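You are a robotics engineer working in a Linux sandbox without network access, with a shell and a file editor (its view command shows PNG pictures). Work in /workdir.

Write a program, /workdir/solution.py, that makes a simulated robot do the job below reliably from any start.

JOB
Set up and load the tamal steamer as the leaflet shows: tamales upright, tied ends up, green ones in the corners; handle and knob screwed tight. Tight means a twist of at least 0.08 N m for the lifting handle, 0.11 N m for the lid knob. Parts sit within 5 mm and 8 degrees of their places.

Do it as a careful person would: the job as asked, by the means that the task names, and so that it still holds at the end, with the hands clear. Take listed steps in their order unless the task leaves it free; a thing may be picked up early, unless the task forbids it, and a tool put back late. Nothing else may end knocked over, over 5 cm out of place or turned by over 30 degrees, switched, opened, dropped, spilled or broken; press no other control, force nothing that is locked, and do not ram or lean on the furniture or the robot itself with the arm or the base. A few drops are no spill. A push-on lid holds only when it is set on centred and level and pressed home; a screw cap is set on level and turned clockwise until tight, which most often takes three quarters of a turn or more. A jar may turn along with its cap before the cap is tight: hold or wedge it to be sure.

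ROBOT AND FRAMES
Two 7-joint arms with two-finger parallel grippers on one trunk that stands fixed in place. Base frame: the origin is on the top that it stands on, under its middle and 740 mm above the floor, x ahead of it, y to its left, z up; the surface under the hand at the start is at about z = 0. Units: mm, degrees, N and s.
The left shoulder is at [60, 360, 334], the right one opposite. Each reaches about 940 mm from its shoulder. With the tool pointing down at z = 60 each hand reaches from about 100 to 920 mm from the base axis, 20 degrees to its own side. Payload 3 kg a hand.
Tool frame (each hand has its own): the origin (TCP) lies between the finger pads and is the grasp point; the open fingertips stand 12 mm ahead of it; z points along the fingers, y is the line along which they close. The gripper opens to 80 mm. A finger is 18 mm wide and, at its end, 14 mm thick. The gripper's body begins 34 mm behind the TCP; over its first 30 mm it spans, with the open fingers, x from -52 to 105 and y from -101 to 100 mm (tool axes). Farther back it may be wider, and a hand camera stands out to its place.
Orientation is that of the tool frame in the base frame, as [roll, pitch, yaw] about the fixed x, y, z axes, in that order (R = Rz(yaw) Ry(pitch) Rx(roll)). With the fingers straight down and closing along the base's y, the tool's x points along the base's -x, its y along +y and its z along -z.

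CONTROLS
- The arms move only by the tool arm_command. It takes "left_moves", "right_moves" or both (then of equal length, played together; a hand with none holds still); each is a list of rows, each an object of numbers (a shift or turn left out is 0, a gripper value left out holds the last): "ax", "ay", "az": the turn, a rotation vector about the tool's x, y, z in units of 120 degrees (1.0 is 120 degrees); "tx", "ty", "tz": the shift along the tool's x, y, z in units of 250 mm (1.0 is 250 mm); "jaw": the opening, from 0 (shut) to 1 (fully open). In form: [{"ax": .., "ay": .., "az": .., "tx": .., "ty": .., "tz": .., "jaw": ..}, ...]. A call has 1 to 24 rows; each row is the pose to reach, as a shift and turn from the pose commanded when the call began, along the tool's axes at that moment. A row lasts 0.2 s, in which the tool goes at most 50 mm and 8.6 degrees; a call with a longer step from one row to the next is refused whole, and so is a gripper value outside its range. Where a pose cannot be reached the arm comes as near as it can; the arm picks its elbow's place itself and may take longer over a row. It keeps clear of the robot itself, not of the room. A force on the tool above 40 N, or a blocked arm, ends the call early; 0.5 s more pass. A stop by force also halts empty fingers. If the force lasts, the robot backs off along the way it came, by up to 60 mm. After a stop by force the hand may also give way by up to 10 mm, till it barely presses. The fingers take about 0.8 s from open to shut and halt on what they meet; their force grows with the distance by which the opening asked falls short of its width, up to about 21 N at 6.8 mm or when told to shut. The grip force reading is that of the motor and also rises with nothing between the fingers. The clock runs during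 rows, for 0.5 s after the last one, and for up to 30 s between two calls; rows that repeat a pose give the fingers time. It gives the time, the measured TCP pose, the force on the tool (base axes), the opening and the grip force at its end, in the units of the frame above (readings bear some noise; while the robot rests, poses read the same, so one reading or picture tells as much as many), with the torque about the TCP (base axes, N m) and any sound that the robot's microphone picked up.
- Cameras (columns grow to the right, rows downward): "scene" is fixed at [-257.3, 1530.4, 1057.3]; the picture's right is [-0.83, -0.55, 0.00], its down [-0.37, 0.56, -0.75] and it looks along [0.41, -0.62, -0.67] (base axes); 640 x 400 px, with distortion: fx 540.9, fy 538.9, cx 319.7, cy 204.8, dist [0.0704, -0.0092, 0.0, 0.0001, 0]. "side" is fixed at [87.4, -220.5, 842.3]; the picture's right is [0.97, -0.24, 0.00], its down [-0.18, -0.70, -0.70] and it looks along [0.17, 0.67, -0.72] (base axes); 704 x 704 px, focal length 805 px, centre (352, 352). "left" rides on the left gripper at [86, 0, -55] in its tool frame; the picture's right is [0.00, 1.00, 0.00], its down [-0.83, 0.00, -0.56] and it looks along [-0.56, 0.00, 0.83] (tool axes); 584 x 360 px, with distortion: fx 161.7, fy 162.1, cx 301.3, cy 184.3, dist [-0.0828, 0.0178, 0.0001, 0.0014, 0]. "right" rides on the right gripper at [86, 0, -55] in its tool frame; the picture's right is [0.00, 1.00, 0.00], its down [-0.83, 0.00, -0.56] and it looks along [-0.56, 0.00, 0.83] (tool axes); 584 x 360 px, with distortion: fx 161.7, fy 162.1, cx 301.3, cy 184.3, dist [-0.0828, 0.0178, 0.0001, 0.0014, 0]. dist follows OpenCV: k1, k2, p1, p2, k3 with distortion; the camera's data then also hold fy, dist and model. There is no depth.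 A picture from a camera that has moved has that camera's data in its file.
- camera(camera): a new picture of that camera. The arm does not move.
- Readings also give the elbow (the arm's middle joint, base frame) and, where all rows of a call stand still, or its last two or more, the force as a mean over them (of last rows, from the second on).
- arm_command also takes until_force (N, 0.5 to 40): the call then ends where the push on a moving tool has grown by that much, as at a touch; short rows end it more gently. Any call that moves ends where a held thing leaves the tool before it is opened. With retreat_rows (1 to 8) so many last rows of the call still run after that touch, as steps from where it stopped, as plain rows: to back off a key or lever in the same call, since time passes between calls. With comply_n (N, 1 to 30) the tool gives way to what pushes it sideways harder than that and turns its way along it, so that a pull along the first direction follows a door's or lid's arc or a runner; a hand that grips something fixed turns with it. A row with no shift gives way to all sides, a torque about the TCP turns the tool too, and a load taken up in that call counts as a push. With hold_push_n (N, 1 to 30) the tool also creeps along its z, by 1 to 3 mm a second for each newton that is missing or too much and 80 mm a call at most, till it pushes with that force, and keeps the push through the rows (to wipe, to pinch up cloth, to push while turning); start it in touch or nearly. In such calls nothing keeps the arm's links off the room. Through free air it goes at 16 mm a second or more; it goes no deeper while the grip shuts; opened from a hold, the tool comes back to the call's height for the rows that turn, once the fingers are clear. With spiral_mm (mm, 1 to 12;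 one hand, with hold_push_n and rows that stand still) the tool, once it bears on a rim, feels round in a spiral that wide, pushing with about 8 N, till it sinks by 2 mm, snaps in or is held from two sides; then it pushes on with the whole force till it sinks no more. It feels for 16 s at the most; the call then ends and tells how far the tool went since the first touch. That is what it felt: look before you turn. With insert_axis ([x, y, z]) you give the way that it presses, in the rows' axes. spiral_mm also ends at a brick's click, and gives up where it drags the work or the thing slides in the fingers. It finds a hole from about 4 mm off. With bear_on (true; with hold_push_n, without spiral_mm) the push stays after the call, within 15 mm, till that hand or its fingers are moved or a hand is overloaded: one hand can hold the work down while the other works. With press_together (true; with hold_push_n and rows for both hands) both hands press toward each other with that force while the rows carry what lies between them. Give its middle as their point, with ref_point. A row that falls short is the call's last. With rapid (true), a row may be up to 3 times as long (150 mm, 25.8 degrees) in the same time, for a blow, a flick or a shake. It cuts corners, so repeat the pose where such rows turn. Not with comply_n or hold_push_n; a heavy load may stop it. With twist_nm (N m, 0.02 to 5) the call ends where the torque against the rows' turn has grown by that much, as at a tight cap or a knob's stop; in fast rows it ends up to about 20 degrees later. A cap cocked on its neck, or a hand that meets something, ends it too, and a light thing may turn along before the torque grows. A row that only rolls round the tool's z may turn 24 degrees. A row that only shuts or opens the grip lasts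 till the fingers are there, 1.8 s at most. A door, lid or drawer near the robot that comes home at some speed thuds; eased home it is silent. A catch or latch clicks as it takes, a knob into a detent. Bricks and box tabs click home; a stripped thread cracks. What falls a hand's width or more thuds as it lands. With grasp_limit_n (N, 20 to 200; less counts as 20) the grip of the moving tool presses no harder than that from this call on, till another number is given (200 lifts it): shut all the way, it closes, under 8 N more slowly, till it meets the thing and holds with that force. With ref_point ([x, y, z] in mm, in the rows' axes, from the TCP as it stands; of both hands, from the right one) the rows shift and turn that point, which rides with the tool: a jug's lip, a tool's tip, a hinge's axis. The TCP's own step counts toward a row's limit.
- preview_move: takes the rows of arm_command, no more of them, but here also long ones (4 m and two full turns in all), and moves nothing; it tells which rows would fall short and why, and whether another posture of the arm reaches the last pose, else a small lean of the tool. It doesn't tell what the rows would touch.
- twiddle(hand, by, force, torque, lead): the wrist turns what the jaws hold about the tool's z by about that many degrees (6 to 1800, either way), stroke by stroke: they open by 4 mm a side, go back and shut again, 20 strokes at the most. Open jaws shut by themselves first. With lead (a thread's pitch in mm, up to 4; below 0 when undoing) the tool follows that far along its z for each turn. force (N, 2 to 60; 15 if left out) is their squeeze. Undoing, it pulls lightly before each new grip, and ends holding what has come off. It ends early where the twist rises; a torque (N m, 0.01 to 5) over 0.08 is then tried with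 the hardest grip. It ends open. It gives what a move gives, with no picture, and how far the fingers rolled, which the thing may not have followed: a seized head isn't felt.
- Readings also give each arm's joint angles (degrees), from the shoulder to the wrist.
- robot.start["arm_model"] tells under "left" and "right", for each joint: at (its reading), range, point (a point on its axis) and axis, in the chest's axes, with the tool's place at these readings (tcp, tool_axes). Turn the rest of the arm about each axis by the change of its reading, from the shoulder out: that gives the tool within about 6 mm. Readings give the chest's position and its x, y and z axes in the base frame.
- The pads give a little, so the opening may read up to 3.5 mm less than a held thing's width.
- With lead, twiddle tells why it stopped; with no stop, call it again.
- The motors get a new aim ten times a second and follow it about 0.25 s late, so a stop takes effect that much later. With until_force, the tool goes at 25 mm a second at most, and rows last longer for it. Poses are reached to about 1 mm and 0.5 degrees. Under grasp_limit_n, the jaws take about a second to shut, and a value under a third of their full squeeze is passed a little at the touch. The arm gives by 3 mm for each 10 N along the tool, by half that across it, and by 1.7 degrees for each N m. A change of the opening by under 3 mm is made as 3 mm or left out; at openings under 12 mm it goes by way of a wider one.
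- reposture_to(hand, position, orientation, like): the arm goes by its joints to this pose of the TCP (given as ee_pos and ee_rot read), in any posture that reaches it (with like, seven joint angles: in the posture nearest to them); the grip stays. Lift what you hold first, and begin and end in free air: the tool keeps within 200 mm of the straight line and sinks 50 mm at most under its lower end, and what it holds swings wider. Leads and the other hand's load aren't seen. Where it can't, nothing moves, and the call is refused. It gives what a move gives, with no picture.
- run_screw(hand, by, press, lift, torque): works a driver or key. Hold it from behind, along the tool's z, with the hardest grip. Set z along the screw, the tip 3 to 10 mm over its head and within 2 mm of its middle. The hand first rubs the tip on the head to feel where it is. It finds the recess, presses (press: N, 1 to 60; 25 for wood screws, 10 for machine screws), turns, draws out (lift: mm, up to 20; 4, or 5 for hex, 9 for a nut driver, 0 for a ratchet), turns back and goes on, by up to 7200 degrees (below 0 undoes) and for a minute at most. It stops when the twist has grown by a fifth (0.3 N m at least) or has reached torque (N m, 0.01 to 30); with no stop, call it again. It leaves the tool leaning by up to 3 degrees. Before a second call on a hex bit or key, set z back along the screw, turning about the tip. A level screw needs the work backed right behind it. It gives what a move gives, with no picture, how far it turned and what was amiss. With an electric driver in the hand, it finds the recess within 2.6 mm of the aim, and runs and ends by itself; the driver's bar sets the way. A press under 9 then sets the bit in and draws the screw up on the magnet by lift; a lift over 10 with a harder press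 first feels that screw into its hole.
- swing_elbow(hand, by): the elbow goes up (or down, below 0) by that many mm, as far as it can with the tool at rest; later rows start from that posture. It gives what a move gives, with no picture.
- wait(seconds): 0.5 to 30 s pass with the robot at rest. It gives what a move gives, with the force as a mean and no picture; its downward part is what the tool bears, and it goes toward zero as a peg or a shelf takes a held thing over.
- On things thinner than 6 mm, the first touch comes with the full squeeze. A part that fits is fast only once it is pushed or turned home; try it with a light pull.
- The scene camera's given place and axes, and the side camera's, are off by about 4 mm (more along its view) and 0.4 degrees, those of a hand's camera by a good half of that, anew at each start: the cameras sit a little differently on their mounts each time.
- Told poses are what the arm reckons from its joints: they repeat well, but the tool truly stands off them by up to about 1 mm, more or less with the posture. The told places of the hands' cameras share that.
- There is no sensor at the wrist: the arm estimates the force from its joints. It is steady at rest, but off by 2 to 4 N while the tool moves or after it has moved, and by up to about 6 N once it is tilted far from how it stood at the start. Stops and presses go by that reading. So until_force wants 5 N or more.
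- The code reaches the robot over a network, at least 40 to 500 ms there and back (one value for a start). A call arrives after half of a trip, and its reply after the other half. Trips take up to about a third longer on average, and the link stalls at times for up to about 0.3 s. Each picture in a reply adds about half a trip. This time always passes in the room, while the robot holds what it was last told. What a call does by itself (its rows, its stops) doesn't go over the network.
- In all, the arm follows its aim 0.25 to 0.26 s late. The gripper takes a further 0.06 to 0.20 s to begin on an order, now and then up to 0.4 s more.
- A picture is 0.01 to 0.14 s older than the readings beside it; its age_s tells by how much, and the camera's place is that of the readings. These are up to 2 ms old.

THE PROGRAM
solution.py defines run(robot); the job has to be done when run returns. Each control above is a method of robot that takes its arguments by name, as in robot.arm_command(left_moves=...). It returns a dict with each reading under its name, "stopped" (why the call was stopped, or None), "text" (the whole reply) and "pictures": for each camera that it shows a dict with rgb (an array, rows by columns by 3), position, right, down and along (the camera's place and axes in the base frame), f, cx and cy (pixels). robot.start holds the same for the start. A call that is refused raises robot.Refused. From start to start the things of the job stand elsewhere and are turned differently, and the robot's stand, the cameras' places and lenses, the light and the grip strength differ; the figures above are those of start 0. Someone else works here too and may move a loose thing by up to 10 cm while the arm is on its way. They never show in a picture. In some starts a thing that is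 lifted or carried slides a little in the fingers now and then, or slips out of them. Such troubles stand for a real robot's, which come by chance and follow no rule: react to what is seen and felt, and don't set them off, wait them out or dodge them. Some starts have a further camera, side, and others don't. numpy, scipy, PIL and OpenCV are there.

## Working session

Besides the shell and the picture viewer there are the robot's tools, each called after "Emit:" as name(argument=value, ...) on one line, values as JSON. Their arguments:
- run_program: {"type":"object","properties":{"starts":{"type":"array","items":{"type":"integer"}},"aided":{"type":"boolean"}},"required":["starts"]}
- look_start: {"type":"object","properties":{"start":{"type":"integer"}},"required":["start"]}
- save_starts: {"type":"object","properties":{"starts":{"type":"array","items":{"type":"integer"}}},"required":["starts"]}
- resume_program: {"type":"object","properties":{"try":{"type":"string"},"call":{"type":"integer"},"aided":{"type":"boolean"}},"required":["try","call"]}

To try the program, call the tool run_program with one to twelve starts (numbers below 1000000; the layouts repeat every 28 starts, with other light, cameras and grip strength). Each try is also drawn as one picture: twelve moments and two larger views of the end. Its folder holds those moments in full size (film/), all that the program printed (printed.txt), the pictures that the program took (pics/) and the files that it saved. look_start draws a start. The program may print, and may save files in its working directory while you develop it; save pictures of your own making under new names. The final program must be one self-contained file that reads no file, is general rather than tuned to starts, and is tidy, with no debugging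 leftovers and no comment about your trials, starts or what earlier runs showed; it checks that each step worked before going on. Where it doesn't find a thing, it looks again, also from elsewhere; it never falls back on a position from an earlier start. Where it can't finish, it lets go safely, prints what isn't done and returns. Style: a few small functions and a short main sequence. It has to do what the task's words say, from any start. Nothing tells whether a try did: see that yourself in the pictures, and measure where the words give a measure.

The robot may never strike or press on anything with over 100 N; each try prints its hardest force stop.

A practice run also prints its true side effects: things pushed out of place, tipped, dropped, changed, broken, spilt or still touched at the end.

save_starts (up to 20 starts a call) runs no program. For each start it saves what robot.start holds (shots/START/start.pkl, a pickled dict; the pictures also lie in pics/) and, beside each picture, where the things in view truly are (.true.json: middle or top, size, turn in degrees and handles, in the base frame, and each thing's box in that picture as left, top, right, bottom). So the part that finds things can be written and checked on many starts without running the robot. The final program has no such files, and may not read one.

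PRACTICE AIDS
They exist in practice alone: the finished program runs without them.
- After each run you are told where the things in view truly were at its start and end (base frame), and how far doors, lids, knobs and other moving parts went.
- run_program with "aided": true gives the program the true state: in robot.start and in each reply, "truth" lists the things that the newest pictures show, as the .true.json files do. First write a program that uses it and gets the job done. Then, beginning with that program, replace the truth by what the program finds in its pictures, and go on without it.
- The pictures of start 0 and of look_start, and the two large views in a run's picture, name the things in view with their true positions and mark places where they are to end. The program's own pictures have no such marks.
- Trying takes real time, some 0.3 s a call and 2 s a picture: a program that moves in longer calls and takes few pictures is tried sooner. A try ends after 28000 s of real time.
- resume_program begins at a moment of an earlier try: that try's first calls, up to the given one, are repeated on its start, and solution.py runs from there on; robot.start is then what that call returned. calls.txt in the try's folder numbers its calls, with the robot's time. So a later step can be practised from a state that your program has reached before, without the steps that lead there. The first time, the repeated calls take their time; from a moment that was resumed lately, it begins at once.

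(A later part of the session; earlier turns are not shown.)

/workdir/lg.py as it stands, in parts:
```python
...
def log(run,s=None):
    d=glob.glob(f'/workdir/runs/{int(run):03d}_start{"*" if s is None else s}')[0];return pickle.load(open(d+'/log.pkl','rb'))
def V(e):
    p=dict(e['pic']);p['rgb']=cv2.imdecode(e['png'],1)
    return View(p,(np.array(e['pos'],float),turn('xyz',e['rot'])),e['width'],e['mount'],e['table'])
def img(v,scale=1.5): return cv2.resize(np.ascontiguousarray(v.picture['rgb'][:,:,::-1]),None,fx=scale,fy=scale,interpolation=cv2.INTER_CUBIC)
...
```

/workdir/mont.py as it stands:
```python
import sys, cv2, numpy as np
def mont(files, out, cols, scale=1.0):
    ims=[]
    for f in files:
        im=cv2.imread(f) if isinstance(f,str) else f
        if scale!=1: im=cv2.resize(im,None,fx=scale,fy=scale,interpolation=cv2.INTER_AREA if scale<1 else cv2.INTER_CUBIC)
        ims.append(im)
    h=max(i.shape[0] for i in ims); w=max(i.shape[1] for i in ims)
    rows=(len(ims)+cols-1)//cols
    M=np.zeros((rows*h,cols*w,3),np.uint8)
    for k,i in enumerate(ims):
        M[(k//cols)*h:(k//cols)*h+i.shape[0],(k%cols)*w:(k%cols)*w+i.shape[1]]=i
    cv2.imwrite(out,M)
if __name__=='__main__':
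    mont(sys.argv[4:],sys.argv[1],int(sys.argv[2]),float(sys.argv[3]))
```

Emit:
run_program(starts=[1,3,6,9,12,19], aided=true)

```text
start 1: the program ran to its end; ended at 57 s after 48 calls; force stops 0; side effects: none; picture: runs/042_start1/film.png
truly, at the start (base frame, mm): tamal steamer pot middle [337.0, 556.0, 49.0], turned -89.0 degrees; steaming rack middle [153.0, 919.0, 25.0], turned -79.0 degrees; silver divider middle [340.0, 734.0, 33.0], turned 0.0 degrees; red divider middle [340.0, 802.0, 33.0], turned 0.0 degrees; silver divider middle [340.0, 700.0, 33.0], turned 0.0 degrees; red divider middle [340.0, 768.0, 33.0], turned 0.0 degrees; banana-leaf tamal middle [402.0, 359.0, 28.0], turned -100.0 degrees; banana-leaf tamal middle [394.0, 294.0, 28.0], turned -95.0 degrees; banana-leaf tamal middle [385.0, 222.0, 28.0], turned -98.0 degrees; banana-leaf tamal middle [377.0, 157.0, 28.0], turned -93.0 degrees; corn-husk tamal middle [268.0, 381.0, 28.0], turned -94.0 degrees; corn-husk tamal middle [259.0, 307.0, 28.0], turned -99.0 degrees; corn-husk tamal middle [251.0, 240.0, 28.0], turned -96.0 degrees; corn-husk tamal middle [242.0, 166.0, 28.0], turned -101.0 degrees; domed steamer lid middle [515.0, 949.0, 34.0], turned -86.0 degrees; lifting handle middle [195.0, 780.0, 39.0], turned -90.0 degrees
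truly, at the end (base frame, mm): tamal steamer pot middle [337.0, 556.0, 49.0], turned -89.0 degrees; steaming rack middle [153.0, 919.0, 25.0], turned -79.0 degrees; silver divider middle [347.0, 717.0, 41.0], turned 0.0 degrees; red divider middle [342.0, 800.0, 33.0], turned 0.0 degrees; silver divider middle [340.0, 698.0, 33.0], turned 0.0 degrees; red divider middle [340.0, 768.0, 33.0], turned 0.0 degrees; banana-leaf tamal middle [402.0, 359.0, 28.0], turned -100.0 degrees; banana-leaf tamal middle [394.0, 294.0, 28.0], turned -95.0 degrees; banana-leaf tamal middle [385.0, 222.0, 28.0], turned -98.0 degrees; banana-leaf tamal middle [377.0, 157.0, 28.0], turned -93.0 degrees; corn-husk tamal middle [268.0, 381.0, 28.0], turned -94.0 degrees; corn-husk tamal middle [259.0, 307.0, 28.0], turned -99.0 degrees; corn-husk tamal middle [251.0, 240.0, 28.0], turned -96.0 degrees; corn-husk tamal middle [242.0, 166.0, 28.0], turned -101.0 degrees; domed steamer lid middle [515.0, 949.0, 34.0], turned -86.0 degrees; lifting handle middle [187.0, 787.0, 40.0], turned -93.0 degrees

start 3: the program ran to its end; ended at 60 s after 48 calls; force stops 0; side effects: none; picture: runs/042_start3/film.png
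truly, at the start (base frame, mm): tamal steamer pot middle [356.0, 555.0, 49.0], turned -88.0 degrees; steaming rack middle [220.0, 939.0, 25.0], turned -105.0 degrees; silver divider middle [340.0, 734.0, 33.0], turned 0.0 degrees; red divider middle [340.0, 802.0, 33.0], turned 0.0 degrees; silver divider middle [340.0, 700.0, 33.0], turned 0.0 degrees; red divider middle [340.0, 768.0, 33.0], turned 0.0 degrees; banana-leaf tamal middle [409.0, 369.0, 28.0], turned -95.0 degrees; banana-leaf tamal middle [407.0, 304.0, 28.0], turned -90.0 degrees; banana-leaf tamal middle [405.0, 231.0, 28.0], turned -93.0 degrees; banana-leaf tamal middle [403.0, 165.0, 28.0], turned -88.0 degrees; corn-husk tamal middle [274.0, 378.0, 28.0], turned -89.0 degrees; corn-husk tamal middle [272.0, 304.0, 28.0], turned -94.0 degrees; corn-husk tamal middle [270.0, 237.0, 28.0], turned -91.0 degrees; corn-husk tamal middle [268.0, 163.0, 28.0], turned -96.0 degrees; domed steamer lid middle [449.0, 933.0, 34.0], turned -95.0 degrees; lifting handle middle [195.0, 780.0, 39.0], turned -90.0 degrees
truly, at the end (base frame, mm): tamal steamer pot middle [356.0, 555.0, 49.0], turned -88.0 degrees; steaming rack middle [220.0, 939.0, 25.0], turned -105.0 degrees; silver divider middle [360.0, 753.0, 43.0], turned 1.0 degrees; red divider middle [340.0, 802.0, 33.0], turned 0.0 degrees; silver divider middle [340.0, 700.0, 33.0], turned 0.0 degrees; red divider middle [340.0, 770.0, 33.0], turned 0.0 degrees; banana-leaf tamal middle [409.0, 369.0, 28.0], turned -95.0 degrees; banana-leaf tamal middle [407.0, 304.0, 28.0], turned -90.0 degrees; banana-leaf tamal middle [405.0, 231.0, 28.0], turned -93.0 degrees; banana-leaf tamal middle [403.0, 165.0, 28.0], turned -88.0 degrees; corn-husk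 tamal middle [274.0, 378.0, 28.0], turned -89.0 degrees; corn-husk tamal middle [272.0, 304.0, 28.0], turned -94.0 degrees; corn-husk tamal middle [270.0, 237.0, 28.0], turned -91.0 degrees; corn-husk tamal middle [268.0, 163.0, 28.0], turned -96.0 degrees; domed steamer lid middle [449.0, 933.0, 34.0], turned -95.0 degrees; lifting handle middle [196.0, 780.0, 39.0], turned -89.0 degrees

start 6: the program ran to its end; ended at 79 s after 48 calls; force stops 0; side effects: none; picture: runs/042_start6/film.png
truly, at the start (base frame, mm): tamal steamer pot middle [354.0, 587.0, 49.0], turned -90.0 degrees; steaming rack middle [268.0, 967.0, 25.0], turned -70.0 degrees; silver divider middle [340.0, 734.0, 33.0], turned 0.0 degrees; red divider middle [340.0, 802.0, 33.0], turned 0.0 degrees; silver divider middle [340.0, 700.0, 33.0], turned 0.0 degrees; red divider middle [340.0, 768.0, 33.0], turned 0.0 degrees; banana-leaf tamal middle [411.0, 335.0, 28.0], turned -115.0 degrees; banana-leaf tamal middle [386.0, 274.0, 28.0], turned -110.0 degrees; banana-leaf tamal middle [359.0, 207.0, 28.0], turned -113.0 degrees; banana-leaf tamal middle [334.0, 146.0, 28.0], turned -108.0 degrees; corn-husk tamal middle [288.0, 391.0, 28.0], turned -109.0 degrees; corn-husk tamal middle [260.0, 322.0, 28.0], turned -114.0 degrees; corn-husk tamal middle [234.0, 259.0, 28.0], turned -111.0 degrees; corn-husk tamal middle [206.0, 191.0, 28.0], turned -116.0 degrees; domed steamer lid middle [490.0, 952.0, 34.0], turned -97.0 degrees; lifting handle middle [195.0, 780.0, 39.0], turned -90.0 degrees
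truly, at the end (base frame, mm): tamal steamer pot middle [354.0, 587.0, 49.0], turned -90.0 degrees; steaming rack middle [268.0, 967.0, 25.0], turned -70.0 degrees; silver divider middle [347.0, 734.0, 33.0], turned 0.0 degrees; red divider middle [340.0, 802.0, 33.0], turned 0.0 degrees; silver divider middle [340.0, 700.0, 33.0], turned 0.0 degrees; red divider middle [340.0, 768.0, 33.0], turned 0.0 degrees; banana-leaf tamal middle [411.0, 335.0, 28.0], turned -115.0 degrees; banana-leaf tamal middle [386.0, 274.0, 28.0], turned -110.0 degrees; banana-leaf tamal middle [359.0, 207.0, 28.0], turned -113.0 degrees; banana-leaf tamal middle [334.0, 146.0, 28.0], turned -108.0 degrees; corn-husk tamal middle [288.0, 391.0, 28.0], turned -109.0 degrees; corn-husk tamal middle [260.0, 322.0, 28.0], turned -114.0 degrees; corn-husk tamal middle [234.0, 259.0, 28.0], turned -111.0 degrees; corn-husk tamal middle [206.0, 191.0, 28.0], turned -116.0 degrees; domed steamer lid middle [490.0, 952.0, 34.0], turned -97.0 degrees; lifting handle middle [195.0, 779.0, 39.0], turned -90.0 degrees

start 9: the program ran to its end; ended at 60 s after 48 calls; force stops 0; side effects: none; picture: runs/042_start9/film.png
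truly, at the start (base frame, mm): tamal steamer pot middle [369.0, 575.0, 49.0], turned -92.0 degrees; steaming rack middle [238.0, 915.0, 25.0], turned -103.0 degrees; silver divider middle [340.0, 734.0, 33.0], turned 0.0 degrees; red divider middle [340.0, 802.0, 33.0], turned 0.0 degrees; silver divider middle [340.0, 700.0, 33.0], turned 0.0 degrees; red divider middle [340.0, 768.0, 33.0], turned 0.0 degrees; banana-leaf tamal middle [361.0, 372.0, 28.0], turned -103.0 degrees; banana-leaf tamal middle [350.0, 307.0, 28.0], turned -98.0 degrees; banana-leaf tamal middle [338.0, 236.0, 28.0], turned -101.0 degrees; banana-leaf tamal middle [327.0, 171.0, 28.0], turned -96.0 degrees; corn-husk tamal middle [229.0, 400.0, 28.0], turned -97.0 degrees; corn-husk tamal middle [216.0, 326.0, 28.0], turned -102.0 degrees; corn-husk tamal middle [205.0, 260.0, 28.0], turned -99.0 degrees; corn-husk tamal middle [193.0, 187.0, 28.0], turned -104.0 degrees; domed steamer lid middle [473.0, 976.0, 34.0], turned -92.0 degrees; lifting handle middle [195.0, 780.0, 39.0], turned -90.0 degrees
truly, at the end (base frame, mm): tamal steamer pot middle [369.0, 575.0, 49.0], turned -92.0 degrees; steaming rack middle [238.0, 915.0, 25.0], turned -103.0 degrees; silver divider middle [340.0, 734.0, 33.0], turned 0.0 degrees; red divider middle [340.0, 802.0, 33.0], turned 0.0 degrees; silver divider middle [340.0, 700.0, 33.0], turned 0.0 degrees; red divider middle [349.0, 768.0, 33.0], turned 0.0 degrees; banana-leaf tamal middle [361.0, 372.0, 28.0], turned -103.0 degrees; banana-leaf tamal middle [350.0, 307.0, 28.0], turned -98.0 degrees; banana-leaf tamal middle [338.0, 236.0, 28.0], turned -101.0 degrees; banana-leaf tamal middle [327.0, 171.0, 28.0], turned -96.0 degrees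; corn-husk tamal middle [229.0, 400.0, 28.0], turned -97.0 degrees; corn-husk tamal middle [216.0, 326.0, 28.0], turned -102.0 degrees; corn-husk tamal middle [205.0, 260.0, 28.0], turned -99.0 degrees; corn-husk tamal middle [193.0, 187.0, 28.0], turned -104.0 degrees; domed steamer lid middle [473.0, 976.0, 34.0], turned -92.0 degrees; lifting handle middle [195.0, 781.0, 39.0], turned -90.0 degrees

start 12: the program ran to its end; ended at 68 s after 48 calls; force stops 0; side effects: none; picture: runs/042_start12/film.png
truly, at the start (base frame, mm): tamal steamer pot middle [363.0, 572.0, 49.0], turned -90.0 degrees; steaming rack middle [182.0, 941.0, 25.0], turned -95.0 degrees; silver divider middle [340.0, 734.0, 33.0], turned 0.0 degrees; red divider middle [340.0, 802.0, 33.0], turned 0.0 degrees; silver divider middle [340.0, 700.0, 33.0], turned 0.0 degrees; red divider middle [340.0, 768.0, 33.0], turned 0.0 degrees; banana-leaf tamal middle [422.0, 348.0, 28.0], turned -109.0 degrees; banana-leaf tamal middle [404.0, 284.0, 28.0], turned -104.0 degrees; banana-leaf tamal middle [384.0, 215.0, 28.0], turned -107.0 degrees; banana-leaf tamal middle [365.0, 152.0, 28.0], turned -102.0 degrees; corn-husk tamal middle [293.0, 390.0, 28.0], turned -103.0 degrees; corn-husk tamal middle [273.0, 319.0, 28.0], turned -108.0 degrees; corn-husk tamal middle [254.0, 254.0, 28.0], turned -105.0 degrees; corn-husk tamal middle [234.0, 182.0, 28.0], turned -110.0 degrees; domed steamer lid middle [578.0, 900.0, 34.0], turned -120.0 degrees; lifting handle middle [195.0, 780.0, 39.0], turned -90.0 degrees
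truly, at the end (base frame, mm): tamal steamer pot middle [363.0, 572.0, 49.0], turned -90.0 degrees; steaming rack middle [182.0, 941.0, 25.0], turned -95.0 degrees; silver divider middle [334.0, 734.0, 33.0], turned 0.0 degrees; red divider middle [352.0, 801.0, 33.0], turned 0.0 degrees; silver divider middle [340.0, 700.0, 33.0], turned 0.0 degrees; red divider middle [340.0, 768.0, 33.0], turned 0.0 degrees; banana-leaf tamal middle [422.0, 348.0, 28.0], turned -109.0 degrees; banana-leaf tamal middle [404.0, 284.0, 28.0], turned -104.0 degrees; banana-leaf tamal middle [384.0, 215.0, 28.0], turned -107.0 degrees; banana-leaf tamal middle [365.0, 152.0, 28.0], turned -102.0 degrees; corn-husk tamal middle [293.0, 390.0, 28.0], turned -103.0 degrees; corn-husk tamal middle [273.0, 319.0, 28.0], turned -108.0 degrees; corn-husk tamal middle [254.0, 254.0, 28.0], turned -105.0 degrees; corn-husk tamal middle [234.0, 182.0, 28.0], turned -110.0 degrees; domed steamer lid middle [578.0, 900.0, 34.0], turned -120.0 degrees; lifting handle middle [194.0, 779.0, 39.0], turned -91.0 degrees

start 19: the program ran to its end; ended at 66 s after 48 calls; force stops 0; side effects: none; picture: runs/042_start19/film.png
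truly, at the start (base frame, mm): tamal steamer pot middle [298.0, 583.0, 49.0], turned -85.0 degrees; steaming rack middle [265.0, 979.0, 25.0], turned -94.0 degrees; silver divider middle [340.0, 784.0, 33.0], turned 0.0 degrees; red divider middle [340.0, 852.0, 33.0], turned 0.0 degrees; silver divider middle [340.0, 750.0, 33.0], turned 0.0 degrees; red divider middle [340.0, 818.0, 33.0], turned 0.0 degrees; banana-leaf tamal middle [400.0, 381.0, 28.0], turned -97.0 degrees; banana-leaf tamal middle [396.0, 315.0, 28.0], turned -92.0 degrees; banana-leaf tamal middle [391.0, 243.0, 28.0], turned -95.0 degrees; banana-leaf tamal middle [387.0, 177.0, 28.0], turned -90.0 degrees; corn-husk tamal middle [265.0, 395.0, 28.0], turned -91.0 degrees; corn-husk tamal middle [261.0, 320.0, 28.0], turned -96.0 degrees; corn-husk tamal middle [257.0, 253.0, 28.0], turned -93.0 degrees; corn-husk tamal middle [252.0, 179.0, 28.0], turned -98.0 degrees; domed steamer lid middle [478.0, 1006.0, 34.0], turned -101.0 degrees; lifting handle middle [195.0, 830.0, 39.0], turned -90.0 degrees
truly, at the end (base frame, mm): tamal steamer pot middle [298.0, 583.0, 49.0], turned -85.0 degrees; steaming rack middle [265.0, 979.0, 25.0], turned -94.0 degrees; silver divider middle [340.0, 784.0, 33.0], turned 0.0 degrees; red divider middle [340.0, 852.0, 33.0], turned 0.0 degrees; silver divider middle [339.0, 751.0, 33.0], turned 0.0 degrees; red divider middle [340.0, 818.0, 33.0], turned 0.0 degrees; banana-leaf tamal middle [400.0, 381.0, 28.0], turned -97.0 degrees; banana-leaf tamal middle [396.0, 315.0, 28.0], turned -92.0 degrees; banana-leaf tamal middle [391.0, 243.0, 28.0], turned -95.0 degrees; banana-leaf tamal middle [387.0, 177.0, 28.0], turned -90.0 degrees; corn-husk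 tamal middle [265.0, 395.0, 28.0], turned -91.0 degrees; corn-husk tamal middle [261.0, 320.0, 28.0], turned -96.0 degrees; corn-husk tamal middle [257.0, 253.0, 28.0], turned -93.0 degrees; corn-husk tamal middle [252.0, 179.0, 28.0], turned -98.0 degrees; domed steamer lid middle [478.0, 1006.0, 34.0], turned -101.0 degrees; lifting handle middle [196.0, 830.0, 39.0], turned -90.0 degrees
```

```bash
cd /workdir && for d in runs/042*; do echo $d; cat $d/out.txt; done; python3 - <<'E'
from lg import *
ims=[]
for s in (1,3,6,9,12,19):
    L=log(42,s);ims.append(img(V(L[-1]),1.6)[20:440,200:720])
mont(ims,'v/a.png',3)
E
```

```text
runs/042_start1
handle 84 [([187.0, 787.0, 40.0], -93.0, 21)]
red 90 [([342.0, 800.0, 33.0], 0.0, 4), ([340.0, 768.0, 33.0], 0.0, 0)]
silver it slipped out of the fingers
silver -1 [([347.0, 717.0, 41.0], 0.0, 43), ([340.0, 698.0, 33.0], 0.0, 5)]
runs/042_start12
handle 81 [([194.0, 779.0, 39.0], -91.0, 0)]
red it slipped out of the fingers
red -1 [([352.0, 801.0, 33.0], 0.0, 4), ([340.0, 768.0, 33.0], 0.0, 0)]
silver 63 [([334.0, 734.0, 33.0], 0.0, 0), ([340.0, 700.0, 33.0], 0.0, 0)]
runs/042_start19
handle 50 [([196.0, 830.0, 39.0], -90.0, 0)]
silver 99 [([340.0, 784.0, 33.0], 0.0, 0), ([339.0, 751.0, 33.0], 0.0, 3)]
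red 97 [([340.0, 852.0, 33.0], 0.0, 0), ([340.0, 818.0, 33.0], 0.0, 0)]
runs/042_start3
handle 84 [([196.0, 780.0, 39.0], -89.0, 0)]
red 66 [([340.0, 802.0, 33.0], 0.0, 0), ([340.0, 768.0, 33.0], 0.0, 0)]
silver 92 [([360.0, 753.0, 43.0], 1.0, 42), ([340.0, 700.0, 33.0], 0.0, 0)]
runs/042_start6
handle 86 [([195.0, 779.0, 39.0], -90.0, 0)]
red 97 [([340.0, 802.0, 33.0], 0.0, 0), ([340.0, 768.0, 33.0], 0.0, 0)]
silver 70 [([347.0, 734.0, 33.0], 0.0, 0), ([340.0, 700.0, 33.0], 0.0, 0)]
runs/042_start9
handle 46 [([195.0, 781.0, 39.0], -90.0, 0)]
silver 85 [([340.0, 734.0, 33.0], 0.0, 0), ([340.0, 700.0, 33.0], 0.0, 0)]
red 75 [([340.0, 802.0, 33.0], 0.0, 0), ([349.0, 768.0, 33.0], 0.0, 0)]
```

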